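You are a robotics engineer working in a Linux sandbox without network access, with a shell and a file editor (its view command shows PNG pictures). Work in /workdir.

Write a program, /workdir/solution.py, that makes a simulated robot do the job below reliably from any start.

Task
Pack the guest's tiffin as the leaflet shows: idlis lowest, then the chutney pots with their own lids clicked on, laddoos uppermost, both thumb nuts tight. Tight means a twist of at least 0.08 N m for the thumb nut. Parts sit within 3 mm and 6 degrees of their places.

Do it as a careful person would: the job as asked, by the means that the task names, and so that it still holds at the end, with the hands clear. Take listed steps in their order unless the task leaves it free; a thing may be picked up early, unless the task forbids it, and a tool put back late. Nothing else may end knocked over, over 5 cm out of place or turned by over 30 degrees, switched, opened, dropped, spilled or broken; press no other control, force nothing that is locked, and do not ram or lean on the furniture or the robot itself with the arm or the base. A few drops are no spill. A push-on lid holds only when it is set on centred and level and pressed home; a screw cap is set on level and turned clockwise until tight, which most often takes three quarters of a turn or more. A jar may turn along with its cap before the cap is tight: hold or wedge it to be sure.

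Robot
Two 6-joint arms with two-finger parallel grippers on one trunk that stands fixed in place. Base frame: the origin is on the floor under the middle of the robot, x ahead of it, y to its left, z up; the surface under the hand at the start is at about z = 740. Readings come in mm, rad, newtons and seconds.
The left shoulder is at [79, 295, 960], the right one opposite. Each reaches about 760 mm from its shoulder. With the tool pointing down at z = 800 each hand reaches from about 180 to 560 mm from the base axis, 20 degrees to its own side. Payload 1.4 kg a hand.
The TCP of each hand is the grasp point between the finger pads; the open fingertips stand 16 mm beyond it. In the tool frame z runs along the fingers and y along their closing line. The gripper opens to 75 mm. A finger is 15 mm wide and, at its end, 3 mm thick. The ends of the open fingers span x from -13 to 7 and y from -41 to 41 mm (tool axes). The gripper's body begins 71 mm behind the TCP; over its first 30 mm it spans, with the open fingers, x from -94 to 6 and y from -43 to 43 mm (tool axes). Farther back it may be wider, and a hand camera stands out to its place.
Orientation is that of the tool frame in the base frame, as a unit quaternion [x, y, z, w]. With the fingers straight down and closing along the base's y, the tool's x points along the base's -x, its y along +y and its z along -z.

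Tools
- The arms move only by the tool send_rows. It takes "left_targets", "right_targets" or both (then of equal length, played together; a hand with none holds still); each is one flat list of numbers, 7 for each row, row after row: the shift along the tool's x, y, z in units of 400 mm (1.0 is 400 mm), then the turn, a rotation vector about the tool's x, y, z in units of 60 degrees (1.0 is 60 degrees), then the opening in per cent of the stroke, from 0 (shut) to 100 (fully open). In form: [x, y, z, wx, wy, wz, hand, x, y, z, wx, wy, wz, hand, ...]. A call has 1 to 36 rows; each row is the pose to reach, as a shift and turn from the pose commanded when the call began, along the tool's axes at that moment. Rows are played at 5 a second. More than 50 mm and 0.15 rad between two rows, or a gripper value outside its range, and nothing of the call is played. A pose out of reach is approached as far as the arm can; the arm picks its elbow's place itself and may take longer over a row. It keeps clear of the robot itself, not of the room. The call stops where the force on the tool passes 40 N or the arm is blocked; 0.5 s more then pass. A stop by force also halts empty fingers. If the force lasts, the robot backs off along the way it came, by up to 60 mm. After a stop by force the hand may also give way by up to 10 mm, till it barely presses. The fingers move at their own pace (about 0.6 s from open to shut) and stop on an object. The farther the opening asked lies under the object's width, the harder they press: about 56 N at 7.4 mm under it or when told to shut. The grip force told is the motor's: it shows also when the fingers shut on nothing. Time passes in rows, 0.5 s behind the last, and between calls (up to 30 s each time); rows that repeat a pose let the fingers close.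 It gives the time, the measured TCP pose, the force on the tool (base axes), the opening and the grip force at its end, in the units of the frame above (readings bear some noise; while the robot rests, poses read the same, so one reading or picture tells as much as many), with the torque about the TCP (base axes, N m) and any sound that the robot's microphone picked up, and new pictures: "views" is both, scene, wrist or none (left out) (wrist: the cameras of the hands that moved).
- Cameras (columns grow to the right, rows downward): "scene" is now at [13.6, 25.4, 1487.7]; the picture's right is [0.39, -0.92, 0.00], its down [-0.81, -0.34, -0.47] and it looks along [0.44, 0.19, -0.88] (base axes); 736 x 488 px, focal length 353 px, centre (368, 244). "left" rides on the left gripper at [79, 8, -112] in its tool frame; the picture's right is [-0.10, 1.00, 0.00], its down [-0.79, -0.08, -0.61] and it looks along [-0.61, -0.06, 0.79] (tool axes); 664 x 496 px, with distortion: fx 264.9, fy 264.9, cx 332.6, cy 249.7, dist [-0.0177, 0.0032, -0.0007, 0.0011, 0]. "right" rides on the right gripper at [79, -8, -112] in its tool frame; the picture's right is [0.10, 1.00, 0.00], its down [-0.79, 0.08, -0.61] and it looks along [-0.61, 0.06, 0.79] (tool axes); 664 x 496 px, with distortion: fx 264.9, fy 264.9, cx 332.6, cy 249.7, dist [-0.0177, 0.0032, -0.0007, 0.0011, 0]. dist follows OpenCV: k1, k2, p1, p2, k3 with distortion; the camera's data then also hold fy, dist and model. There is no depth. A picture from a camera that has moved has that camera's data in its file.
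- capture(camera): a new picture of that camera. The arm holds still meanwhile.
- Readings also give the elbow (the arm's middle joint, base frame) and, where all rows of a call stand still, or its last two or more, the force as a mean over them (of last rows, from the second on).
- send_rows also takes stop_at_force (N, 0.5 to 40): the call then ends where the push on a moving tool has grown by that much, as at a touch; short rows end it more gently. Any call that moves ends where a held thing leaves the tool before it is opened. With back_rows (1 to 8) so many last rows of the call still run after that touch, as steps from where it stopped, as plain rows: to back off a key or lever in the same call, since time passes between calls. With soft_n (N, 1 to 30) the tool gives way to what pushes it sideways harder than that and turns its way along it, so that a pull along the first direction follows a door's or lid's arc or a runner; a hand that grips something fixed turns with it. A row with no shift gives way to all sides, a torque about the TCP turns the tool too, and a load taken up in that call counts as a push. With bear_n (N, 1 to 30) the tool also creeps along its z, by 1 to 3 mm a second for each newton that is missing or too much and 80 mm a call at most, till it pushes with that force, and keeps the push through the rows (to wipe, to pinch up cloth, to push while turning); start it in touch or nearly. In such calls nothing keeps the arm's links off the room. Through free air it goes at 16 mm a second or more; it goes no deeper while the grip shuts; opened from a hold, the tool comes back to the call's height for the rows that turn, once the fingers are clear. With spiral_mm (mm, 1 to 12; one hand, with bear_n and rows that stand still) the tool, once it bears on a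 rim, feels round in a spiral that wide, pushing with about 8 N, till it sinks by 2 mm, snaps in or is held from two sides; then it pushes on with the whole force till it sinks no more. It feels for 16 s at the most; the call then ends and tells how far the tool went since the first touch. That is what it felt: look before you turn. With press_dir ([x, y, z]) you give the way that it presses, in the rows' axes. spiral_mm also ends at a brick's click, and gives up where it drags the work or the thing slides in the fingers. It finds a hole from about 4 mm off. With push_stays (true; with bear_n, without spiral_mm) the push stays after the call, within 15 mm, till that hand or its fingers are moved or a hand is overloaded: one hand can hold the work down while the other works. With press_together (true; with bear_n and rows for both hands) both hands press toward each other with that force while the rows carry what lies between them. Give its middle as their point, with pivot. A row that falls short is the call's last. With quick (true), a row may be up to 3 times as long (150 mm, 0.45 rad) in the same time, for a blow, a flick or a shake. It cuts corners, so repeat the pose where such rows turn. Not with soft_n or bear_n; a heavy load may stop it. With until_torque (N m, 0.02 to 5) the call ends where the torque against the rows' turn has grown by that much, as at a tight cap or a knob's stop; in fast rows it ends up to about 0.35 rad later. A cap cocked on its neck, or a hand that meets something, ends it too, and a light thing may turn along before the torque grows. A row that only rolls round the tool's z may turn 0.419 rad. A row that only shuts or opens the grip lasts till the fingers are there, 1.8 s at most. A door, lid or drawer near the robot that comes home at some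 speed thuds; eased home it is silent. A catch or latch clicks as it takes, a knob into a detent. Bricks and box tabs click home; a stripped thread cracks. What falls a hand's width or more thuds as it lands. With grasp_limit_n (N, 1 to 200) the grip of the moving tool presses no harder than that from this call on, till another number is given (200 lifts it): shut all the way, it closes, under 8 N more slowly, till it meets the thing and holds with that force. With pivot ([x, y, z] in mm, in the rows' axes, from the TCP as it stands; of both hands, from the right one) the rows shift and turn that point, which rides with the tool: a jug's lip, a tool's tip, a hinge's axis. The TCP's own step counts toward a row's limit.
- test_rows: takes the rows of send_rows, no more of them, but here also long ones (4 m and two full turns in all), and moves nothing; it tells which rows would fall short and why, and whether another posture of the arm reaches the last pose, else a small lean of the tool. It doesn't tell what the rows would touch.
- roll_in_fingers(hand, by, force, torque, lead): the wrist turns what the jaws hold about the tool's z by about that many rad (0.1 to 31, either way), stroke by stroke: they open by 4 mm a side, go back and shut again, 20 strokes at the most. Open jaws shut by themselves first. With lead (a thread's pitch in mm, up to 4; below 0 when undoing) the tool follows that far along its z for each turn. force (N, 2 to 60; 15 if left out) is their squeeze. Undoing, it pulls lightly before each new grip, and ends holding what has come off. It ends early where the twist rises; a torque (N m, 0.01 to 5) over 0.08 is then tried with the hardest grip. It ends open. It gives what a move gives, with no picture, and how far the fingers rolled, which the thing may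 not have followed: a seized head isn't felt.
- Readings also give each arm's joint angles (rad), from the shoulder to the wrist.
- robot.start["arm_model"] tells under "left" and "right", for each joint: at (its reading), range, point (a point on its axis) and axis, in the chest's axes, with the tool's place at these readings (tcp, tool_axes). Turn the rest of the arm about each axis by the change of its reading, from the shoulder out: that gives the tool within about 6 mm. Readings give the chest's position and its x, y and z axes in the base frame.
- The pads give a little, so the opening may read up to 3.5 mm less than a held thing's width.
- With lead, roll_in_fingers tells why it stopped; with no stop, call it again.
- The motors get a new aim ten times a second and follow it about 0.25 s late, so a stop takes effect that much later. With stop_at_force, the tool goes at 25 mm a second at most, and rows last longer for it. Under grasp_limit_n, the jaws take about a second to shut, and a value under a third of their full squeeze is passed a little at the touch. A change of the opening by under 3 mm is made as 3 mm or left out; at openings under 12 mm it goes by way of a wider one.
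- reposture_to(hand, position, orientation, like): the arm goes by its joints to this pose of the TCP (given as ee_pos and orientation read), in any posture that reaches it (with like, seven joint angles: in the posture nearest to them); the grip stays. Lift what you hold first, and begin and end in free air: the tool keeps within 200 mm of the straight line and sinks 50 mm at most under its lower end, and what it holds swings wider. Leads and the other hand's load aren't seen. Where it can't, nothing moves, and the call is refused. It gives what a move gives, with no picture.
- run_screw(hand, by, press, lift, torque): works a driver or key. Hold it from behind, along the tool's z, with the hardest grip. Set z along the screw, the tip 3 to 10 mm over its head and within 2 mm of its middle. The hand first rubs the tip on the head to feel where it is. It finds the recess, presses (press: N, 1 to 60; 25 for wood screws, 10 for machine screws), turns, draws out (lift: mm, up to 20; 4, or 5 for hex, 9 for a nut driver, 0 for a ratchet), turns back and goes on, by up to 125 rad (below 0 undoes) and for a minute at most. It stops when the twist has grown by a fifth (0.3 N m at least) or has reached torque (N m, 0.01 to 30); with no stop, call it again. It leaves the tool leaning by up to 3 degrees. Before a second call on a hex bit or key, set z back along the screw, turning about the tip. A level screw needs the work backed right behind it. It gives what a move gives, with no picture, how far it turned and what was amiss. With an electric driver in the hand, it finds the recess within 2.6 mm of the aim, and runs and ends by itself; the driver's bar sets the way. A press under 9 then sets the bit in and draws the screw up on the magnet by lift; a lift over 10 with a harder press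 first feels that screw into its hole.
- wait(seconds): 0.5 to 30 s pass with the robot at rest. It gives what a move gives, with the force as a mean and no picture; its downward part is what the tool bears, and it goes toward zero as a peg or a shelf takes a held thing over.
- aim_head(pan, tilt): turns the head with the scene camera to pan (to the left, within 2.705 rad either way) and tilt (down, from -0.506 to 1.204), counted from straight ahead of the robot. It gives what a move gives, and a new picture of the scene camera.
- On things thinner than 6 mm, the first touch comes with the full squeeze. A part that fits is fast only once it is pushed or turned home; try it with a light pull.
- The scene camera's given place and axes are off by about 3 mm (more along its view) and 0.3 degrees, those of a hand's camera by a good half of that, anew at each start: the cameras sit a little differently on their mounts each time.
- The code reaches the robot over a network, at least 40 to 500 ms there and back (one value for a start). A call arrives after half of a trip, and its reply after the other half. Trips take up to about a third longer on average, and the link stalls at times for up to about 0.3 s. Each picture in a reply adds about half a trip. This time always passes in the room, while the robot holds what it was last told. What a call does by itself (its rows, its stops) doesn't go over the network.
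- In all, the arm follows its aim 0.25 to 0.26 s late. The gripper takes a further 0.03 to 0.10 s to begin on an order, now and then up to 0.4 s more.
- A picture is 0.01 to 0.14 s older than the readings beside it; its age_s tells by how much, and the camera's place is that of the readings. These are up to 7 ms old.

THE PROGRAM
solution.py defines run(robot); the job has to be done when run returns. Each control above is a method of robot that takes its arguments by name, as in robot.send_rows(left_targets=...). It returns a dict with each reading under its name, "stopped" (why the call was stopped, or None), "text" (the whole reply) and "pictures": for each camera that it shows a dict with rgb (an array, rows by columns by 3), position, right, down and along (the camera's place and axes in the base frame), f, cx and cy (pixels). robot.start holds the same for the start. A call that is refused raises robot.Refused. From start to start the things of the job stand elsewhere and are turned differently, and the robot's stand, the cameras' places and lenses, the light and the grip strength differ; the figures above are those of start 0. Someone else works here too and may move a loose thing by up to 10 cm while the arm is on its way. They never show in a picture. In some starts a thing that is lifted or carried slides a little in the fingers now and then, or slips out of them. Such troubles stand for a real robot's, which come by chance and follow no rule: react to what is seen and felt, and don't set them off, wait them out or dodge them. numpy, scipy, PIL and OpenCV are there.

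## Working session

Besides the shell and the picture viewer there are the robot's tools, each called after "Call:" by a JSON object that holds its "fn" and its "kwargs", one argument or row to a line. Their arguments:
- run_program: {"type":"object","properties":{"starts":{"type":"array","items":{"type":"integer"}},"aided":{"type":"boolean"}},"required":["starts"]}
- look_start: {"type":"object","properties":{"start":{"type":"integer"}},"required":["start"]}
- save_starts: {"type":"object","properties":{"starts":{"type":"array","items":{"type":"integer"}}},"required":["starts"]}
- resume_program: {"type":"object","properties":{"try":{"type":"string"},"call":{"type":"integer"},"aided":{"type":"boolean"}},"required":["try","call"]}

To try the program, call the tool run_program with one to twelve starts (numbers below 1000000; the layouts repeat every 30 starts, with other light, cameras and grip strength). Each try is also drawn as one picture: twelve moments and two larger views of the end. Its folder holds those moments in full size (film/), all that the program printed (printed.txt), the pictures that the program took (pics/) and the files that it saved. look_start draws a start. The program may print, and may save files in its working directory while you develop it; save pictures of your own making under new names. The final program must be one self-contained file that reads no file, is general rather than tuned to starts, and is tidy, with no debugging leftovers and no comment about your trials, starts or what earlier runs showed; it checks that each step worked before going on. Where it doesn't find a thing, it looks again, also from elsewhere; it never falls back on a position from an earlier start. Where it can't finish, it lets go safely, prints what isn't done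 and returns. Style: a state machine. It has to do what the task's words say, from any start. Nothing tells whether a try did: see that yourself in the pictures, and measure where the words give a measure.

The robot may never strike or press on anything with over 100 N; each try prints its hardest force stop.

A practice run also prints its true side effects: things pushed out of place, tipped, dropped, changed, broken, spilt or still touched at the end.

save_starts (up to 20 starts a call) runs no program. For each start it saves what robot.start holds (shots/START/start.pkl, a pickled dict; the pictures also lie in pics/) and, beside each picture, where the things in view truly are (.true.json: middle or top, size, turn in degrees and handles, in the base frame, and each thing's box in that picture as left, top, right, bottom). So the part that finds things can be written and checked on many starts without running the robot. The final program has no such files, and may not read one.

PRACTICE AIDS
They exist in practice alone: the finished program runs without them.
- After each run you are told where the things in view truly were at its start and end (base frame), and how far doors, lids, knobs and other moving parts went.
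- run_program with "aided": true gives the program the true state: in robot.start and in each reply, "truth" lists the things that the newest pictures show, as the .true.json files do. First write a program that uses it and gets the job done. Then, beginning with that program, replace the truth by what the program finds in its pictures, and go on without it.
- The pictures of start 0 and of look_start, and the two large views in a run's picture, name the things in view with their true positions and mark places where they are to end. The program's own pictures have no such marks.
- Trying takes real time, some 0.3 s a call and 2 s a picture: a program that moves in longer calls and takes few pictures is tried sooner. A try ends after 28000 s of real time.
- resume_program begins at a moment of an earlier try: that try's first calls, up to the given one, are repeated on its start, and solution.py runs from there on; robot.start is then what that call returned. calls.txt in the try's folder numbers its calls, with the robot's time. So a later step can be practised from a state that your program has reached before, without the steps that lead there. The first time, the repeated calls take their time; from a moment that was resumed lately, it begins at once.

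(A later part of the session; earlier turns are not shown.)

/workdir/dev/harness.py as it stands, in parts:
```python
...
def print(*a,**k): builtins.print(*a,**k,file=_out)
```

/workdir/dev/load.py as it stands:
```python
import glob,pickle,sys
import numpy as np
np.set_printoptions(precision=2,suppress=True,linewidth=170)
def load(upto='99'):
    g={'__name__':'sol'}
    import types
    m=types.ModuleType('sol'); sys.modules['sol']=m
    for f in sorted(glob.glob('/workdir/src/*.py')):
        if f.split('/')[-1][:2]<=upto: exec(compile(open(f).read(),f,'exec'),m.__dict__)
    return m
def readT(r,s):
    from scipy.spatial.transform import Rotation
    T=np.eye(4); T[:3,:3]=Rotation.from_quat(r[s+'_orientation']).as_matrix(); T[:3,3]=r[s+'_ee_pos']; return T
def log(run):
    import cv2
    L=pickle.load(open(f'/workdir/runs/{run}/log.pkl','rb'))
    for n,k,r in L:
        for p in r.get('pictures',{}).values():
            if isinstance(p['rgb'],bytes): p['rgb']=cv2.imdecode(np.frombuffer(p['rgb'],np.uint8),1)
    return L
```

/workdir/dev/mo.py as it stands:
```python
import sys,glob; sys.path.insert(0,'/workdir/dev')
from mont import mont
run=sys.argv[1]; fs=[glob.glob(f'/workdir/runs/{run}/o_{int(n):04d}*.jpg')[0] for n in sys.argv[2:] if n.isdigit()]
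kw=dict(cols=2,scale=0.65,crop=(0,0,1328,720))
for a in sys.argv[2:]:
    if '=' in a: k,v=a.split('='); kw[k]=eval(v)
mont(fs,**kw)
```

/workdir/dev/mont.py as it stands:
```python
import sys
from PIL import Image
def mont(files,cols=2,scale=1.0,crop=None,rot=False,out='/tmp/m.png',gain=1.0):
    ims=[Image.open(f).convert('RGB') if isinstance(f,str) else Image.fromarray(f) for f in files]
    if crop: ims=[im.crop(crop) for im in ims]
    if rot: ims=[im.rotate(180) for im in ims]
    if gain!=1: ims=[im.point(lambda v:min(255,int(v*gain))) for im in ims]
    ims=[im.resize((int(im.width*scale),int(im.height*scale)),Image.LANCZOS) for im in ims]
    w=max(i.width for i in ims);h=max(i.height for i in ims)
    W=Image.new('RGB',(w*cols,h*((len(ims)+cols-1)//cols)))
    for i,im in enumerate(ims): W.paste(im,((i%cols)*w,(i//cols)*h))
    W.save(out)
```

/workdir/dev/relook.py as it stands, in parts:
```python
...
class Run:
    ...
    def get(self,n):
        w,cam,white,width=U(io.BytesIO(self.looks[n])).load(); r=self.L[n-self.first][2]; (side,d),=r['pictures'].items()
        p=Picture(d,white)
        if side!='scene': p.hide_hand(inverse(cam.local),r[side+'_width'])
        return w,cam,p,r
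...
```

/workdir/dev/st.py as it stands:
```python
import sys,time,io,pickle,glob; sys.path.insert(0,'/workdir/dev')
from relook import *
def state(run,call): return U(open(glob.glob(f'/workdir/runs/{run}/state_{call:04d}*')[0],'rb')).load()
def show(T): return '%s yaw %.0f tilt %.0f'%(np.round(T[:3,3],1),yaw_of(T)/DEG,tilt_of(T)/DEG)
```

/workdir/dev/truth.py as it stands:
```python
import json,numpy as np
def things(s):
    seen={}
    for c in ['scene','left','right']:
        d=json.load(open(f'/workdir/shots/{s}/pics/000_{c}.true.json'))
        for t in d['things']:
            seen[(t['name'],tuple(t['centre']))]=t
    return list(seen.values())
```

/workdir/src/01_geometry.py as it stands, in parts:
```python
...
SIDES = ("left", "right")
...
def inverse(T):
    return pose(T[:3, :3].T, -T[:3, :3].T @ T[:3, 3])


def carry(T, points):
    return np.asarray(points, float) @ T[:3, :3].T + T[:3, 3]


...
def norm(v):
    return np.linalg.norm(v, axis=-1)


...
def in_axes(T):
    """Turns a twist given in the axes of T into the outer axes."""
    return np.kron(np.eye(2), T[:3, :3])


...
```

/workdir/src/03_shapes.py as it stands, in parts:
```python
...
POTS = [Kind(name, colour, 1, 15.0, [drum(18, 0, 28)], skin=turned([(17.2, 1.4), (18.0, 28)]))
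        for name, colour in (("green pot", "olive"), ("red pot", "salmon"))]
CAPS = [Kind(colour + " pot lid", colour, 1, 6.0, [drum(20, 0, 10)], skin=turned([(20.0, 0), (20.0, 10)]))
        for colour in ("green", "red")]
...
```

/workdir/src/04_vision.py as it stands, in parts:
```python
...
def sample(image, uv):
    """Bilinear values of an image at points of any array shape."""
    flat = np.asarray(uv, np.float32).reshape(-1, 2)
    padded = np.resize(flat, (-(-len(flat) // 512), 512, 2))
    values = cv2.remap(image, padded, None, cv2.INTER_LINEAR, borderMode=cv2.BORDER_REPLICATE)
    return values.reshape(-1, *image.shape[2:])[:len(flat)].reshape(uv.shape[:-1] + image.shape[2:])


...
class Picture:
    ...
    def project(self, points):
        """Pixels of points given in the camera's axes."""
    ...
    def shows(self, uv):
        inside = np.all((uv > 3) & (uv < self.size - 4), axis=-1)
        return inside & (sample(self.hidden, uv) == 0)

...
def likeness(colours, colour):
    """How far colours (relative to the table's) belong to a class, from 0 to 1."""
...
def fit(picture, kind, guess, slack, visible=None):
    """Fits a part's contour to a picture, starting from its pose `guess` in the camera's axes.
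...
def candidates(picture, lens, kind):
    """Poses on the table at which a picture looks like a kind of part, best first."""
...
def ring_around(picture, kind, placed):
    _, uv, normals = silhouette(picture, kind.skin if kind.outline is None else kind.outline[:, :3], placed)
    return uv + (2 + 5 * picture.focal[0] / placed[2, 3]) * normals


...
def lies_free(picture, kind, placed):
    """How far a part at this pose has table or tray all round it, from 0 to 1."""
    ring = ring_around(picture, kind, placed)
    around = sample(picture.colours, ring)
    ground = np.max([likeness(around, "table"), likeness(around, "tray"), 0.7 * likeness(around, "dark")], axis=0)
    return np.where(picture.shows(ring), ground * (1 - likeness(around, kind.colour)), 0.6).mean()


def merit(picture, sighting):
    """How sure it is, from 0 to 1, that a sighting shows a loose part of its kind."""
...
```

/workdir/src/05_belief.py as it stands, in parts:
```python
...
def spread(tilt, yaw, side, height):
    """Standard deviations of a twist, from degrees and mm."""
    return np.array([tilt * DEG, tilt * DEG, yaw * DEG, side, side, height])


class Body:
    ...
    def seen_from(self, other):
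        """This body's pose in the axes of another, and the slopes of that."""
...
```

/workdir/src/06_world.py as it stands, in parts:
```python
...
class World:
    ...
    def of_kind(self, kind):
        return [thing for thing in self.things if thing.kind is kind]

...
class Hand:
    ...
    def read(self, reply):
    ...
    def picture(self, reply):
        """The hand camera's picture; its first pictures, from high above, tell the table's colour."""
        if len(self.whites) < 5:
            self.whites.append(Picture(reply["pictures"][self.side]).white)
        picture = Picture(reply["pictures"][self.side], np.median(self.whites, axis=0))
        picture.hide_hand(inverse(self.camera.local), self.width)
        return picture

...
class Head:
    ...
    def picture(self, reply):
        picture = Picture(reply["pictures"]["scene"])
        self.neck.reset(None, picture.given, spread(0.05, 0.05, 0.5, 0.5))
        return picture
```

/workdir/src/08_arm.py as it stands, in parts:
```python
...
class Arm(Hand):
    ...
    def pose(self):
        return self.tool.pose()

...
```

Call:
{"fn": "run_program", "kwargs": {
  "starts": [1,10,14,19,22,23,26,29],
  "aided": true
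}}

```text
start 1: the program ran to its end; ended at 73 s after 25 calls; force stops 0; side effects: none; picture: runs/024_start1/film.png
truly, at the start (base frame, mm): tiffin frame middle [508.0, 150.0, 823.0], turned -151.0 degrees; tiffin tin middle [342.0, 396.0, 763.0], turned -93.0 degrees; tiffin tin middle [412.0, 663.0, 763.0], turned -169.0 degrees; tiffin tin middle [552.0, 339.0, 763.0], turned 46.0 degrees; tiffin lid middle [603.0, 578.0, 752.0], turned -38.0 degrees; tiffin handle middle [339.0, 220.0, 761.0], turned -93.0 degrees; small idli middle [620.0, -8.0, 754.0], turned -87.0 degrees; small idli middle [624.0, -88.0, 754.0], turned -87.0 degrees; small idli middle [628.0, -168.0, 754.0], turned -87.0 degrees; laddoo middle [543.0, 6.0, 759.0], turned -87.0 degrees; laddoo middle [546.0, -59.0, 759.0], turned -87.0 degrees; laddoo middle [549.0, -124.0, 759.0], turned -87.0 degrees; laddoo middle [552.0, -188.0, 759.0], turned -87.0 degrees; green chutney pot middle [396.0, -97.0, 754.0], turned -135.0 degrees; red chutney pot middle [266.0, -143.0, 754.0], turned -39.0 degrees; thumb nut middle [334.0, 74.0, 746.0], turned -64.0 degrees
truly, at the end (base frame, mm): tiffin frame middle [508.0, 150.0, 823.0], turned -151.0 degrees; tiffin tin middle [342.0, 396.0, 763.0], turned -93.0 degrees; tiffin tin middle [552.0, 339.0, 763.0], turned 46.0 degrees; tiffin handle middle [339.0, 220.0, 761.0], turned -93.0 degrees; small idli middle [620.0, -8.0, 754.0], turned -87.0 degrees; small idli middle [624.0, -88.0, 754.0], turned -87.0 degrees; small idli middle [628.0, -168.0, 754.0], turned -87.0 degrees; laddoo middle [543.0, 6.0, 759.0], turned -87.0 degrees; laddoo middle [546.0, -59.0, 759.0], turned -87.0 degrees; laddoo middle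 [549.0, -124.0, 759.0], turned -87.0 degrees; laddoo middle [552.0, -188.0, 759.0], turned -87.0 degrees; green chutney pot middle [396.0, -97.0, 754.0], turned -135.0 degrees; red chutney pot middle [266.0, -143.0, 754.0], turned -39.0 degrees; thumb nut middle [334.0, 74.0, 746.0], turned -64.0 degrees; thumb nut middle [284.0, 105.0, 746.0], turned 175.0 degrees; green pot lid middle [449.0, -181.0, 745.0], turned 64.0 degrees

start 10: the program ran to its end; ended at 72 s after 25 calls; force stops 0; side effects: none; picture: runs/024_start10/film.png
truly, at the start (base frame, mm): tiffin frame middle [527.0, 169.0, 823.0], turned -141.0 degrees; tiffin tin middle [352.0, 371.0, 763.0], turned -92.0 degrees; tiffin tin middle [403.0, 605.0, 763.0], turned -121.0 degrees; tiffin tin middle [498.0, 354.0, 763.0], turned -85.0 degrees; tiffin lid middle [666.0, 570.0, 752.0], turned 63.0 degrees; tiffin handle middle [400.0, 127.0, 761.0], turned -91.0 degrees; small idli middle [577.0, -9.0, 754.0], turned -90.0 degrees; small idli middle [577.0, -89.0, 754.0], turned -90.0 degrees; small idli middle [578.0, -169.0, 754.0], turned -90.0 degrees; laddoo middle [501.0, 8.0, 759.0], turned -90.0 degrees; laddoo middle [501.0, -57.0, 759.0], turned -90.0 degrees; laddoo middle [501.0, -122.0, 759.0], turned -90.0 degrees; laddoo middle [502.0, -187.0, 759.0], turned -90.0 degrees; green chutney pot middle [335.0, -40.0, 754.0], turned -119.0 degrees; red chutney pot middle [357.0, -107.0, 754.0], turned -17.0 degrees; thumb nut middle [388.0, -269.0, 746.0], turned 12.0 degrees
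truly, at the end (base frame, mm): tiffin frame middle [527.0, 169.0, 823.0], turned -141.0 degrees; tiffin tin middle [352.0, 371.0, 763.0], turned -92.0 degrees; tiffin tin middle [498.0, 354.0, 763.0], turned -85.0 degrees; tiffin handle middle [400.0, 127.0, 761.0], turned -91.0 degrees; small idli middle [577.0, -9.0, 754.0], turned -90.0 degrees; small idli middle [577.0, -89.0, 754.0], turned -90.0 degrees; small idli middle [578.0, -169.0, 754.0], turned -90.0 degrees; laddoo middle [501.0, 8.0, 759.0], turned -90.0 degrees; laddoo middle [501.0, -57.0, 759.0], turned -90.0 degrees; laddoo middle [501.0, -122.0, 759.0], turned -90.0 degrees; laddoo middle [502.0, -187.0, 759.0], turned -90.0 degrees; green chutney pot middle [335.0, -40.0, 754.0], turned -119.0 degrees; red chutney pot middle [357.0, -107.0, 754.0], turned -17.0 degrees; thumb nut middle [388.0, -269.0, 746.0], turned 12.0 degrees; thumb nut middle [396.0, -1.0, 746.0], turned 149.0 degrees; green pot lid middle [398.0, -206.0, 745.0], turned 61.0 degrees

start 14: the program ran to its end; ended at 75 s after 25 calls; force stops 0; side effects: none; picture: runs/024_start14/film.png
truly, at the start (base frame, mm): tiffin frame middle [460.0, 140.0, 823.0], turned -92.0 degrees; tiffin tin middle [337.0, 353.0, 763.0], turned -94.0 degrees; tiffin tin middle [396.0, 566.0, 763.0], turned 108.0 degrees; tiffin tin middle [556.0, 326.0, 763.0], turned -65.0 degrees; tiffin lid middle [740.0, 406.0, 752.0], turned 138.0 degrees; tiffin handle middle [296.0, 142.0, 761.0], turned 113.0 degrees; small idli middle [565.0, -71.0, 754.0], turned -82.0 degrees; small idli middle [575.0, -150.0, 754.0], turned -82.0 degrees; small idli middle [586.0, -230.0, 754.0], turned -82.0 degrees; laddoo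 middle [487.0, -63.0, 759.0], turned -82.0 degrees; laddoo middle [496.0, -127.0, 759.0], turned -82.0 degrees; laddoo middle [504.0, -192.0, 759.0], turned -82.0 degrees; green chutney pot middle [582.0, 152.0, 754.0], turned -136.0 degrees; red chutney pot middle [446.0, -384.0, 754.0], turned -130.0 degrees; thumb nut middle [549.0, 64.0, 746.0], turned -46.0 degrees; thumb nut middle [295.0, -75.0, 746.0], turned -26.0 degrees
truly, at the end (base frame, mm): tiffin frame middle [460.0, 140.0, 823.0], turned -92.0 degrees; tiffin tin middle [337.0, 353.0, 763.0], turned -94.0 degrees; tiffin tin middle [396.0, 566.0, 763.0], turned 108.0 degrees; tiffin tin middle [556.0, 326.0, 763.0], turned -65.0 degrees; tiffin handle middle [296.0, 142.0, 761.0], turned 113.0 degrees; small idli middle [565.0, -71.0, 754.0], turned -82.0 degrees; small idli middle [575.0, -150.0, 754.0], turned -82.0 degrees; small idli middle [586.0, -230.0, 754.0], turned -82.0 degrees; laddoo middle [487.0, -63.0, 759.0], turned -82.0 degrees; laddoo middle [496.0, -127.0, 759.0], turned -82.0 degrees; laddoo middle [504.0, -192.0, 759.0], turned -82.0 degrees; laddoo middle [513.0, -256.0, 759.0], turned -82.0 degrees; green chutney pot middle [582.0, 152.0, 754.0], turned -136.0 degrees; red chutney pot middle [446.0, -384.0, 754.0], turned -130.0 degrees; thumb nut middle [549.0, 64.0, 746.0], turned -46.0 degrees; thumb nut middle [295.0, -75.0, 746.0], turned -26.0 degrees

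start 19: the program ran to its end; ended at 145 s after 49 calls; force stops 0; side effects: none; picture: runs/024_start19/film.png
truly, at the start (base frame, mm): tiffin frame middle [460.0, 124.0, 823.0], turned 119.0 degrees; tiffin tin middle [250.0, 328.0, 763.0], turned -86.0 degrees; tiffin tin middle [254.0, 520.0, 763.0], turned -2.0 degrees; tiffin tin middle [420.0, 345.0, 763.0], turned 76.0 degrees; tiffin lid middle [458.0, 552.0, 752.0], turned 3.0 degrees; tiffin handle middle [193.0, 135.0, 761.0], turned -83.0 degrees; small idli middle [510.0, -97.0, 754.0], turned -100.0 degrees; small idli middle [497.0, -176.0, 754.0], turned -100.0 degrees; small idli middle [483.0, -255.0, 754.0], turned -100.0 degrees; laddoo middle [438.0, -67.0, 759.0], turned -100.0 degrees; laddoo middle [427.0, -131.0, 759.0], turned -100.0 degrees; laddoo middle [416.0, -195.0, 759.0], turned -100.0 degrees; laddoo middle [405.0, -259.0, 759.0], turned -100.0 degrees; green chutney pot middle [277.0, 204.0, 754.0], turned -91.0 degrees; red chutney pot middle [260.0, 73.0, 754.0], turned 32.0 degrees; thumb nut middle [269.0, -208.0, 746.0], turned 30.0 degrees
truly, at the end (base frame, mm): tiffin frame middle [460.0, 124.0, 823.0], turned 119.0 degrees; tiffin tin middle [250.0, 328.0, 763.0], turned -86.0 degrees; tiffin tin middle [254.0, 520.0, 763.0], turned -2.0 degrees; tiffin tin middle [420.0, 345.0, 763.0], turned 76.0 degrees; tiffin lid middle [458.0, 552.0, 752.0], turned 3.0 degrees; tiffin handle middle [193.0, 135.0, 761.0], turned -83.0 degrees; small idli middle [510.0, -97.0, 754.0], turned -100.0 degrees; small idli middle [497.0, -176.0, 754.0], turned -100.0 degrees; small idli middle [483.0, -255.0, 754.0], turned -100.0 degrees; laddoo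 middle [438.0, -67.0, 759.0], turned -100.0 degrees; laddoo middle [427.0, -131.0, 759.0], turned -100.0 degrees; laddoo middle [416.0, -195.0, 759.0], turned -100.0 degrees; laddoo middle [405.0, -259.0, 759.0], turned -100.0 degrees; green chutney pot middle [277.0, 204.0, 754.0], turned -91.0 degrees; red chutney pot middle [260.0, 73.0, 754.0], turned 32.0 degrees; thumb nut middle [269.0, -208.0, 746.0], turned 30.0 degrees

start 22: the program ran to its end; ended at 84 s after 25 calls; force stops 0; side effects: none; picture: runs/024_start22/film.png
truly, at the start (base frame, mm): tiffin frame middle [487.0, 2.0, 823.0], turned 85.0 degrees; tiffin tin middle [339.0, 171.0, 763.0], turned -95.0 degrees; tiffin tin middle [361.0, 344.0, 763.0], turned 89.0 degrees; tiffin tin middle [537.0, 213.0, 763.0], turned -80.0 degrees; tiffin lid middle [588.0, 413.0, 752.0], turned -162.0 degrees; tiffin handle middle [606.0, -33.0, 761.0], turned 93.0 degrees; small idli middle [551.0, -205.0, 754.0], turned -99.0 degrees; small idli middle [539.0, -284.0, 754.0], turned -99.0 degrees; small idli middle [526.0, -363.0, 754.0], turned -99.0 degrees; laddoo middle [479.0, -176.0, 759.0], turned -99.0 degrees; laddoo middle [469.0, -240.0, 759.0], turned -99.0 degrees; laddoo middle [459.0, -304.0, 759.0], turned -99.0 degrees; laddoo middle [448.0, -368.0, 759.0], turned -99.0 degrees; green chutney pot middle [696.0, -196.0, 754.0], turned -68.0 degrees; red chutney pot middle [295.0, -241.0, 754.0], turned -105.0 degrees; thumb nut middle [373.0, -15.0, 746.0], turned -105.0 degrees
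truly, at the end (base frame, mm): tiffin frame middle [487.0, 2.0, 823.0], turned 85.0 degrees; tiffin tin middle [339.0, 171.0, 763.0], turned -95.0 degrees; tiffin tin middle [361.0, 344.0, 763.0], turned 89.0 degrees; tiffin tin middle [537.0, 213.0, 763.0], turned -80.0 degrees; tiffin lid middle [588.0, 413.0, 752.0], turned -162.0 degrees; tiffin handle middle [606.0, -33.0, 761.0], turned 93.0 degrees; small idli middle [551.0, -205.0, 754.0], turned -99.0 degrees; small idli middle [539.0, -284.0, 754.0], turned -99.0 degrees; small idli middle [526.0, -363.0, 754.0], turned -99.0 degrees; laddoo middle [479.0, -176.0, 759.0], turned -99.0 degrees; laddoo middle [469.0, -240.0, 759.0], turned -99.0 degrees; laddoo middle [459.0, -304.0, 759.0], turned -99.0 degrees; laddoo middle [448.0, -368.0, 759.0], turned -99.0 degrees; green chutney pot middle [696.0, -196.0, 754.0], turned -68.0 degrees; red chutney pot middle [295.0, -241.0, 754.0], turned -105.0 degrees; thumb nut middle [373.0, -15.0, 746.0], turned -105.0 degrees

start 23: the program ran to its end; ended at 73 s after 25 calls; force stops 0; side effects: none; picture: runs/024_start23/film.png
truly, at the start (base frame, mm): tiffin frame middle [552.0, 132.0, 823.0], turned 117.0 degrees; tiffin tin middle [324.0, 296.0, 763.0], turned -88.0 degrees; tiffin tin middle [421.0, 536.0, 763.0], turned -106.0 degrees; tiffin tin middle [529.0, 324.0, 763.0], turned -96.0 degrees; tiffin lid middle [707.0, 456.0, 752.0], turned -121.0 degrees; tiffin handle middle [301.0, 129.0, 761.0], turned 61.0 degrees; small idli middle [558.0, -122.0, 754.0], turned -90.0 degrees; small idli middle [558.0, -202.0, 754.0], turned -90.0 degrees; small idli middle [557.0, -282.0, 754.0], turned -90.0 degrees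; laddoo middle [482.0, -104.0, 759.0], turned -90.0 degrees; laddoo middle [482.0, -169.0, 759.0], turned -90.0 degrees; laddoo middle [482.0, -234.0, 759.0], turned -90.0 degrees; laddoo middle [481.0, -299.0, 759.0], turned -90.0 degrees; green chutney pot middle [386.0, -22.0, 754.0], turned -16.0 degrees; red chutney pot middle [386.0, -326.0, 754.0], turned 178.0 degrees; thumb nut middle [275.0, -268.0, 746.0], turned 81.0 degrees
truly, at the end (base frame, mm): tiffin frame middle [552.0, 132.0, 823.0], turned 117.0 degrees; tiffin tin middle [324.0, 296.0, 763.0], turned -88.0 degrees; tiffin tin middle [421.0, 536.0, 763.0], turned -106.0 degrees; tiffin tin middle [529.0, 324.0, 763.0], turned -96.0 degrees; tiffin handle middle [301.0, 129.0, 761.0], turned 61.0 degrees; small idli middle [558.0, -122.0, 754.0], turned -90.0 degrees; small idli middle [558.0, -202.0, 754.0], turned -90.0 degrees; small idli middle [557.0, -282.0, 754.0], turned -90.0 degrees; laddoo middle [482.0, -104.0, 759.0], turned -90.0 degrees; laddoo middle [482.0, -169.0, 759.0], turned -90.0 degrees; laddoo middle [482.0, -234.0, 759.0], turned -90.0 degrees; laddoo middle [481.0, -299.0, 759.0], turned -90.0 degrees; green chutney pot middle [386.0, -22.0, 754.0], turned -16.0 degrees; red chutney pot middle [386.0, -326.0, 754.0], turned 178.0 degrees; thumb nut middle [275.0, -268.0, 746.0], turned 81.0 degrees; thumb nut middle [359.0, -97.0, 746.0], turned -20.0 degrees

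start 26: the program ran to its end; ended at 72 s after 25 calls; force stops 0; side effects: none; picture: runs/024_start26/film.png
truly, at the start (base frame, mm): tiffin frame middle [503.0, 164.0, 823.0], turned -7.0 degrees; tiffin tin middle [334.0, 451.0, 763.0], turned -13.0 degrees; tiffin tin middle [398.0, 631.0, 763.0], turned -177.0 degrees; tiffin tin middle [565.0, 325.0, 763.0], turned -102.0 degrees; tiffin lid middle [658.0, 544.0, 752.0], turned -52.0 degrees; tiffin handle middle [323.0, 135.0, 761.0], turned 76.0 degrees; small idli middle [562.0, -25.0, 754.0], turned -90.0 degrees; small idli middle [562.0, -105.0, 754.0], turned -90.0 degrees; small idli middle [562.0, -185.0, 754.0], turned -90.0 degrees; laddoo middle [486.0, -7.0, 759.0], turned -90.0 degrees; laddoo middle [486.0, -72.0, 759.0], turned -90.0 degrees; laddoo middle [486.0, -137.0, 759.0], turned -90.0 degrees; laddoo middle [486.0, -202.0, 759.0], turned -90.0 degrees; green chutney pot middle [345.0, -133.0, 754.0], turned -152.0 degrees; red chutney pot middle [312.0, -200.0, 754.0], turned 131.0 degrees; thumb nut middle [520.0, 66.0, 746.0], turned -92.0 degrees
truly, at the end (base frame, mm): tiffin frame middle [503.0, 164.0, 823.0], turned -7.0 degrees; tiffin tin middle [334.0, 451.0, 763.0], turned -13.0 degrees; tiffin tin middle [565.0, 325.0, 763.0], turned -102.0 degrees; tiffin handle middle [323.0, 135.0, 761.0], turned 76.0 degrees; small idli middle [562.0, -25.0, 754.0], turned -90.0 degrees; small idli middle [562.0, -105.0, 754.0], turned -90.0 degrees; small idli middle [562.0, -185.0, 754.0], turned -90.0 degrees; laddoo middle [486.0, -7.0, 759.0], turned -90.0 degrees; laddoo middle [486.0, -72.0, 759.0], turned -90.0 degrees; laddoo middle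 [486.0, -137.0, 759.0], turned -90.0 degrees; laddoo middle [486.0, -202.0, 759.0], turned -90.0 degrees; green chutney pot middle [345.0, -133.0, 754.0], turned -152.0 degrees; red chutney pot middle [312.0, -200.0, 754.0], turned 131.0 degrees; thumb nut middle [520.0, 66.0, 746.0], turned -92.0 degrees; thumb nut middle [387.0, 135.0, 746.0], turned 124.0 degrees; green pot lid middle [400.0, -320.0, 745.0], turned -88.0 degrees

start 29: the program ran to its end; ended at 77 s after 25 calls; force stops 0; side effects: none; picture: runs/024_start29/film.png
truly, at the start (base frame, mm): tiffin frame middle [488.0, 124.0, 823.0], turned -88.0 degrees; tiffin tin middle [321.0, 328.0, 763.0], turned -89.0 degrees; tiffin tin middle [366.0, 563.0, 763.0], turned 47.0 degrees; tiffin tin middle [500.0, 350.0, 763.0], turned 117.0 degrees; tiffin lid middle [687.0, 490.0, 752.0], turned -151.0 degrees; tiffin handle middle [311.0, 150.0, 761.0], turned 167.0 degrees; small idli middle [569.0, -57.0, 754.0], turned -89.0 degrees; small idli middle [570.0, -137.0, 754.0], turned -89.0 degrees; small idli middle [572.0, -217.0, 754.0], turned -89.0 degrees; laddoo middle [493.0, -41.0, 759.0], turned -89.0 degrees; laddoo middle [494.0, -106.0, 759.0], turned -89.0 degrees; laddoo middle [495.0, -171.0, 759.0], turned -89.0 degrees; laddoo middle [496.0, -236.0, 759.0], turned -89.0 degrees; green chutney pot middle [315.0, 59.0, 754.0], turned 61.0 degrees; red chutney pot middle [554.0, -339.0, 754.0], turned -70.0 degrees; thumb nut middle [308.0, -117.0, 746.0], turned 124.0 degrees
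truly, at the end (base frame, mm): tiffin frame middle [488.0, 124.0, 823.0], turned -88.0 degrees; tiffin tin middle [321.0, 328.0, 763.0], turned -89.0 degrees; tiffin tin middle [366.0, 563.0, 763.0], turned 47.0 degrees; tiffin tin middle [500.0, 350.0, 763.0], turned 117.0 degrees; tiffin handle middle [311.0, 150.0, 761.0], turned 167.0 degrees; small idli middle [569.0, -57.0, 754.0], turned -89.0 degrees; small idli middle [570.0, -137.0, 754.0], turned -89.0 degrees; small idli middle [572.0, -217.0, 754.0], turned -89.0 degrees; laddoo middle [493.0, -41.0, 759.0], turned -89.0 degrees; laddoo middle [494.0, -106.0, 759.0], turned -89.0 degrees; laddoo middle [495.0, -171.0, 759.0], turned -89.0 degrees; laddoo middle [496.0, -236.0, 759.0], turned -89.0 degrees; green chutney pot middle [315.0, 59.0, 754.0], turned 61.0 degrees; red chutney pot middle [554.0, -339.0, 754.0], turned -70.0 degrees; thumb nut middle [308.0, -117.0, 746.0], turned 124.0 degrees; thumb nut middle [598.0, 44.0, 746.0], turned 100.0 degrees
```

```bash
cd /workdir; head -30 /tmp/mon.txt | paste - - - | awk '{print $1,$4,$NF}' | tr '\n' ';'; echo; grep -H -E "missing|END|Setback|==" runs/024*/out.txt | cut -c6- | grep -v "== survey"; tail -19 runs/024_start19/out.txt | cut -c1-120; grep -c Traceback runs/024*/out.txt | grep -v ":0"
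```

```text
03:56:00 351 2;03:56:10 345 2;03:56:20 338 2;03:56:30 338 2;03:56:40 338 2;03:56:50 338 2;03:57:00 335 2;03:57:10 338 2;03:57:20 338 2;03:57:30 340 2;
024_start1/out.txt:END clock 72.6 cpu 9 real 117
024_start1/out.txt:missing []
024_start10/out.txt:END clock 72.1 cpu 10 real 110
024_start10/out.txt:missing []
024_start14/out.txt:END clock 74.5 cpu 9 real 113
024_start14/out.txt:missing []
024_start19/out.txt:#25 == search step 0 frame
024_start19/out.txt:END clock 145.1 cpu 16 real 237
024_start19/out.txt:missing ['red pot lid']
024_start22/out.txt:END clock 83.9 cpu 9 real 130
024_start22/out.txt:missing []
024_start23/out.txt:END clock 72.7 cpu 9 real 108
024_start23/out.txt:missing []
024_start26/out.txt:END clock 72.3 cpu 9 real 108
024_start26/out.txt:missing []
024_start29/out.txt:END clock 76.7 cpu 9 real 122
024_start29/out.txt:missing []
missing ['red pot lid']
idli [ 499.5 -177.5  744. ] yaw 0.4 tilt 0.1  | truth [ 497. -176.  754.] yaw -100 tilt 0 z [744.0, 764.0]
laddoo [ 407.8 -260.8  744. ] yaw 0.5 tilt 0.0  | truth [ 405. -259.  759.] yaw -100 tilt 0 z [744.0, 775.0]
laddoo [ 418.8 -196.4  744. ] yaw 0.5 tilt 0.0  | truth [ 416. -195.  759.] yaw -100 tilt 0 z [744.0, 775.0]
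laddoo [440.8 -67.5 743.9] yaw 0.9 tilt 0.0  | truth [438. -67. 759.] yaw -100 tilt 0 z [744.0, 775.0]
laddoo [ 429.8 -131.9  743.9] yaw 0.3 tilt 0.0  | truth [ 427. -131.  759.] yaw -100 tilt 0 z [744.0, 775.0]
thumb nut [334.2 104.  739.9] yaw 0.3 tilt 0.0 
thumb nut [ 271.  -210.   740.2] yaw -0.1 tilt 0.0  | truth [ 269. -208.  746.] yaw 30 tilt 0 z [740.0, 752.0]
green pot [278.2 204.7 740.1] yaw 0.4 tilt 0.0  | truth [277. 204. 754.] yaw -91 tilt 0 z [740.0, 768.0]
red pot [262.4  73.3 740.3] yaw 0.2 tilt 0.0  | truth [260.  73. 754.] yaw 32 tilt 0 z [740.0, 768.0]
tin [251.4 329.5 740.2] yaw 93.6 tilt 0.0  | truth [250. 328. 763.] yaw -86 tilt 0 z [740.0, 786.0]
frame [462.7 124.2 739.6] yaw 118.9 tilt 0.0  | truth [460. 124. 823.] yaw 119 tilt 0 z [740.0, 905.0]
green pot lid [ 222.8 -320.8  740.1] yaw 0.1 tilt 0.0 
idli [513.1 -98.1 743.9] yaw 0.2 tilt 0.1  | truth [510. -97. 754.] yaw -100 tilt 0 z [744.0, 764.0]
idli [ 486.  -256.8  744. ] yaw -0.5 tilt 0.1  | truth [ 483. -255.  754.] yaw -100 tilt 0 z [744.0, 764.0]
tin [255.8 522.2 739.6] yaw -1.6 tilt 0.1  | truth [254. 520. 763.] yaw -2 tilt 0 z [740.0, 786.0]
tin [422.6 346.3 740.1] yaw 75.8 tilt 0.1  | truth [420. 345. 763.] yaw 76 tilt 0 z [740.0, 786.0]
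lid [460.7 554.6 740.2] yaw 3.0 tilt 0.1  | truth [458. 552. 752.] yaw 3 tilt 0 z [740.0, 765.0]
handle [194.6 135.4 740.1] yaw 97.1 tilt 0.0  | truth [193. 135. 761.] yaw -83 tilt 0 z [740.0, 783.0]
```

```bash
cd /workdir && export OMP_NUM_THREADS=1; cat /tmp/mon.txt | paste - - - | awk '{print $4,$NF}' | tr '\n' ';'; echo; ls -la --time-style=full-iso runs/024*/out.txt runs/024*/film.png | awk '{print $7,$9}'; python3 - <<'EOF'
import sys; sys.path.insert(0,'/workdir/dev')
from truth import things
print([ (t['name'],t['centre']) for t in things(19) if 'lid' in t['name']])
EOF
python3 dev/mo.py 024_start19 6 8 10 12 14 21 "crop=(0,0,1328,992)" scale=0.4 cols=3
```

```text
351 2;345 2;338 2;338 2;338 2;338 2;335 2;338 2;338 2;340 2;341 2;341 2;341 2;599 18;738 18;731 18;742 18;984 34;1115 34;1130 34;1152 34;1166 34;1177 34;1179 34;1086 31;1015 28;895 23;807 19;504 10;490 8;469 6;468 6;468 6;460 6;446 6;447 6;351 3;356 3;351 2;394 2;356 2;
00:00:00.000000000 runs/024_start1/film.png
03:59:59.257783047 runs/024_start1/out.txt
00:00:00.000000000 runs/024_start10/film.png
04:00:34.186881029 runs/024_start10/out.txt
00:00:00.000000000 runs/024_start14/film.png
04:00:37.537781328 runs/024_start14/out.txt
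00:00:00.000000000 runs/024_start19/film.png
04:01:59.934678074 runs/024_start19/out.txt
00:00:00.000000000 runs/024_start22/film.png
04:00:13.277782418 runs/024_start22/out.txt
00:00:00.000000000 runs/024_start23/film.png
04:00:30.641781638 runs/024_start23/out.txt
00:00:00.000000000 runs/024_start26/film.png
04:00:31.449781602 runs/024_start26/out.txt
00:00:00.000000000 runs/024_start29/film.png
04:00:04.925782793 runs/024_start29/out.txt
[('tiffin lid', [458.0, 552.0, 752.0])]
```

View /tmp/m.png

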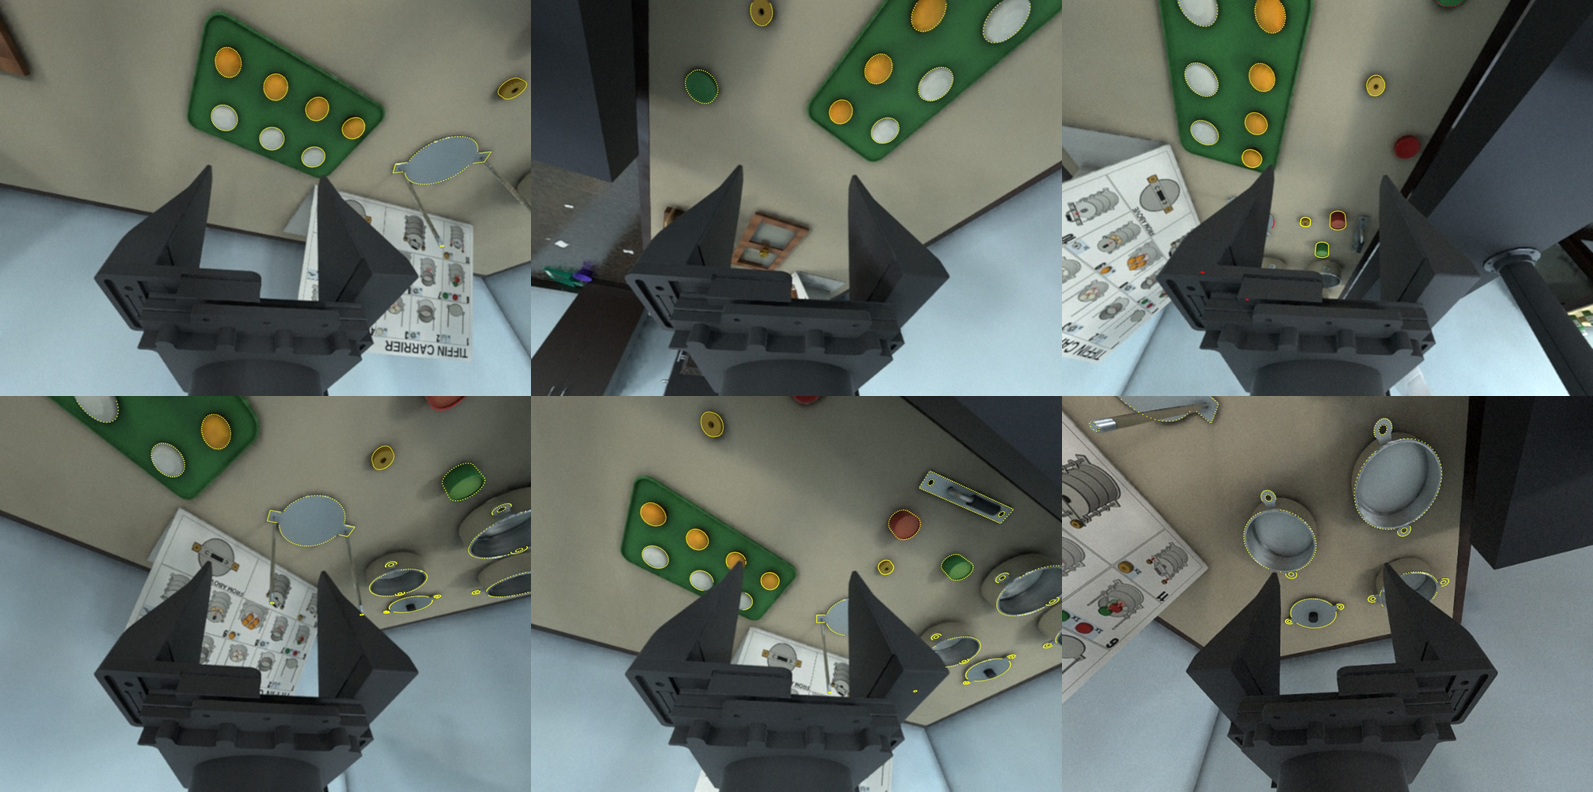

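```bash
cd /workdir && export OMP_NUM_THREADS=1; cat dev/relook.py; ls runs/024_start19/pics | head -3; cat > /tmp/t3.py <<'EOF'
import sys; sys.path.insert(0,'/workdir/dev')
from st import *
job=state('024_start19',49); L=log('024_start19'); w=job.world
for n in (10,25,23):
    r=L[n][2]; arm=[a for a in job.arms if a.side in r['pictures']][0]; arm.read(r); p=arm.picture(r); lens=arm.camera.pose(); k=CAPS[1]
    root=in_axes(inverse(lens))*spread(0.4,8,5,3)
    for placed in candidates(p,lens,k):
        Z=inverse(lens)@placed; s=fit(p,k,Z,root@root.T,None)
        print(n,placed[:3,3],'free %.2f'%lies_free(p,k,Z),s and 'sup %.2f fill %.2f seen %.2f merit %.2f'%(s.support,s.fill,s.seen,merit(p,s)))
        if s:
            c=sample(p.colours,p.project(carry(s.placed,[[0,0,10.]])))[0]; l=c.mean()+3; print('   colour',c,(c[2]-c[0])/l,(c[1]-(c[0]+c[2])/2)/l); print(sample(p.colours,ring_around(p,k,s.placed))[::6].round())
EOF
python3 /tmp/t3.py
```

```text
import sys,time,io,pickle; sys.path.insert(0,'/workdir/dev')
from load import *; import load as LD; sol=LD.load(); from sol import *
NAMES={'tiffin frame':FRAME,'tiffin tin':TIN,'tiffin lid':LID,'tiffin handle':HANDLE,'small idli':IDLI,'laddoo':LADDOO,'thumb nut':NUT,'green chutney pot':POTS[0],'red chutney pot':POTS[1]}
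class U(pickle.Unpickler):
    def persistent_load(self,k): return None if k[0]=='robot' else getattr(sol,k[1]) if k[0]=='class' else {q.name:q for q in KINDS}[k[1]]
class Run:
    def __init__(self,run):
        self.run=run; self.L=log(run); self.looks=pickle.load(open(f'/workdir/runs/{run}/looks.pkl','rb')); self.first=len(self.L)-1-max(self.looks) if False else 0
        try: self.first=int(open(f'/workdir/runs/{run}/first.txt').read())
        except OSError: pass
    def get(self,n):
        w,cam,white,width=U(io.BytesIO(self.looks[n])).load(); r=self.L[n-self.first][2]; (side,d),=r['pictures'].items()
        p=Picture(d,white)
        if side!='scene': p.hide_hand(inverse(cam.local),r[side+'_width'])
        return w,cam,p,r
def overlay(p,cam,things,found={},scale=2):
    im=cv2.resize(np.clip(p.rgb*130/np.percentile(p.rgb,70),0,255).astype(np.uint8),None,fx=scale,fy=scale,interpolation=cv2.INTER_CUBIC)
    for t in things:
        Z=t.seen_from(cam)[0]
        if Z[2,3]<40: continue
        P,uv,n=contour(p,t.kind,Z); uv=uv[p.shows(uv)]
        for a in uv: cv2.circle(im,tuple(((a+.5)*scale*16).astype(int)-8),10,(255,255,0) if t in found else (255,0,0),-1,cv2.LINE_AA,4)
    return im
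000_left.json
000_left.png
000_right.json
```

```bash
cd /workdir && export OMP_NUM_THREADS=1; ls runs/024_start19/pics | sed -n '7,14p'; cat > /tmp/t3.py <<'EOF'
import sys; sys.path.insert(0,'/workdir/dev')
from st import *
job=state('024_start19',49); L=log('024_start19'); w=job.world
r=L[10][2]; arm=job.arms[1]; arm.read(r); p=arm.picture(r); lens=arm.camera.pose()
uv=np.array([[432,183.],[436,180],[428,186]]); c=sample(p.colours,uv); l=c.mean(1)+3; print(p.white,sample(p.rgb,uv),c,(c[:,2]-c[:,0])/l,(c[:,1]-(c[:,0]+c[:,2])/2)/l,likeness(c,'red'))
d=np.r_[(uv[0]-p.middle)/p.focal,1]; d=lens[:3,:3]@d; print(lens[:3,3]+d*(748-lens[2,3])/d[2])
# hues of red lids in other runs
for run in sorted(glob.glob('/workdir/runs/024*'))+sorted(glob.glob('/workdir/runs/021*')):
    run=run.split('/')[-1]; job=state(run,25 if '19' not in run[4:] else 49); L=log(run)[:26] if run<'023' or 1 else 0; o=[]
    for k in CAPS+POTS:
      H=[]
      for t in job.world.of_kind(k):
        for n,(_,_,r) in enumerate(L):
            for side in r.get('pictures',{}):
                if side=='scene' or n==0: continue
                arm=job.arms[SIDES.index(side)]; arm.read(r); p=arm.picture(r); Z=t.seen_from(arm.camera)[0]; uv=p.project(carry(Z,[[0,0,k.height]]))
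                if Z[2,3]>50 and p.shows(uv)[0] and norm(Z[:3,3])<420:
                    c=sample(p.colours,uv)[0]; l=c.mean()+3; H.append('%.2f,%.2f(%.0f|%.1f)'%((c[2]-c[0])/l,(c[1]-(c[0]+c[2])/2)/l,l,likeness(c,k.colour)))
      if k is CAPS[1]: print(run,*H)
EOF
python3 /tmp/t3.py
```

```text
004_scene.json
004_scene.png
005_scene.json
005_scene.png
007_right.json
007_right.png
011_right.json
011_right.png
[0.95 0.96 0.83] [[52. 14. 14.]
 [50. 13. 12.]
 [50. 12. 11.]] [[54.71 14.34 15.89]
 [53.35 13.99 15.26]
 [53.32 13.52 14.76]] [-1.24 -1.25 -1.28] [-0.67 -0.67 -0.68] [0. 0. 0.]
[ 186.9  -129.41  748.  ]
024_start1 -1.03,-0.60(67|1.0) -1.05,-0.60(61|1.0) -1.01,-0.60(65|1.0) -1.00,-0.58(65|1.0)
024_start10 -1.06,-0.63(56|0.9) -1.09,-0.69(54|0.7) -0.95,-0.57(67|1.0) -0.85,-0.52(69|1.0)
024_start14 -1.04,-0.59(60|1.0) -0.86,-0.54(69|1.0) -0.98,-0.57(73|1.0)
024_start19
024_start22 -0.94,-0.55(64|1.0) -0.94,-0.55(63|1.0) -0.97,-0.56(62|1.0) -0.98,-0.57(63|1.0)
024_start23 -1.01,-0.57(66|1.0) -1.01,-0.59(68|1.0) -1.01,-0.58(62|1.0) -1.00,-0.56(73|1.0)
024_start26 -0.93,-0.58(57|1.0) -0.96,-0.59(59|1.0)
024_start29 -1.00,-0.57(59|1.0) -1.00,-0.58(60|1.0) -0.96,-0.56(72|1.0) -1.06,-0.61(72|0.9)
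021_start0 -0.76,-0.50(45|1.0)
021_start20
021_start21 -0.91,-0.54(67|1.0) -0.99,-0.58(65|1.0) -0.94,-0.55(65|1.0)
021_start7 -0.99,-0.56(65|1.0) -0.97,-0.58(62|1.0) -0.97,-0.56(66|1.0) -1.02,-0.61(72|1.0)
```

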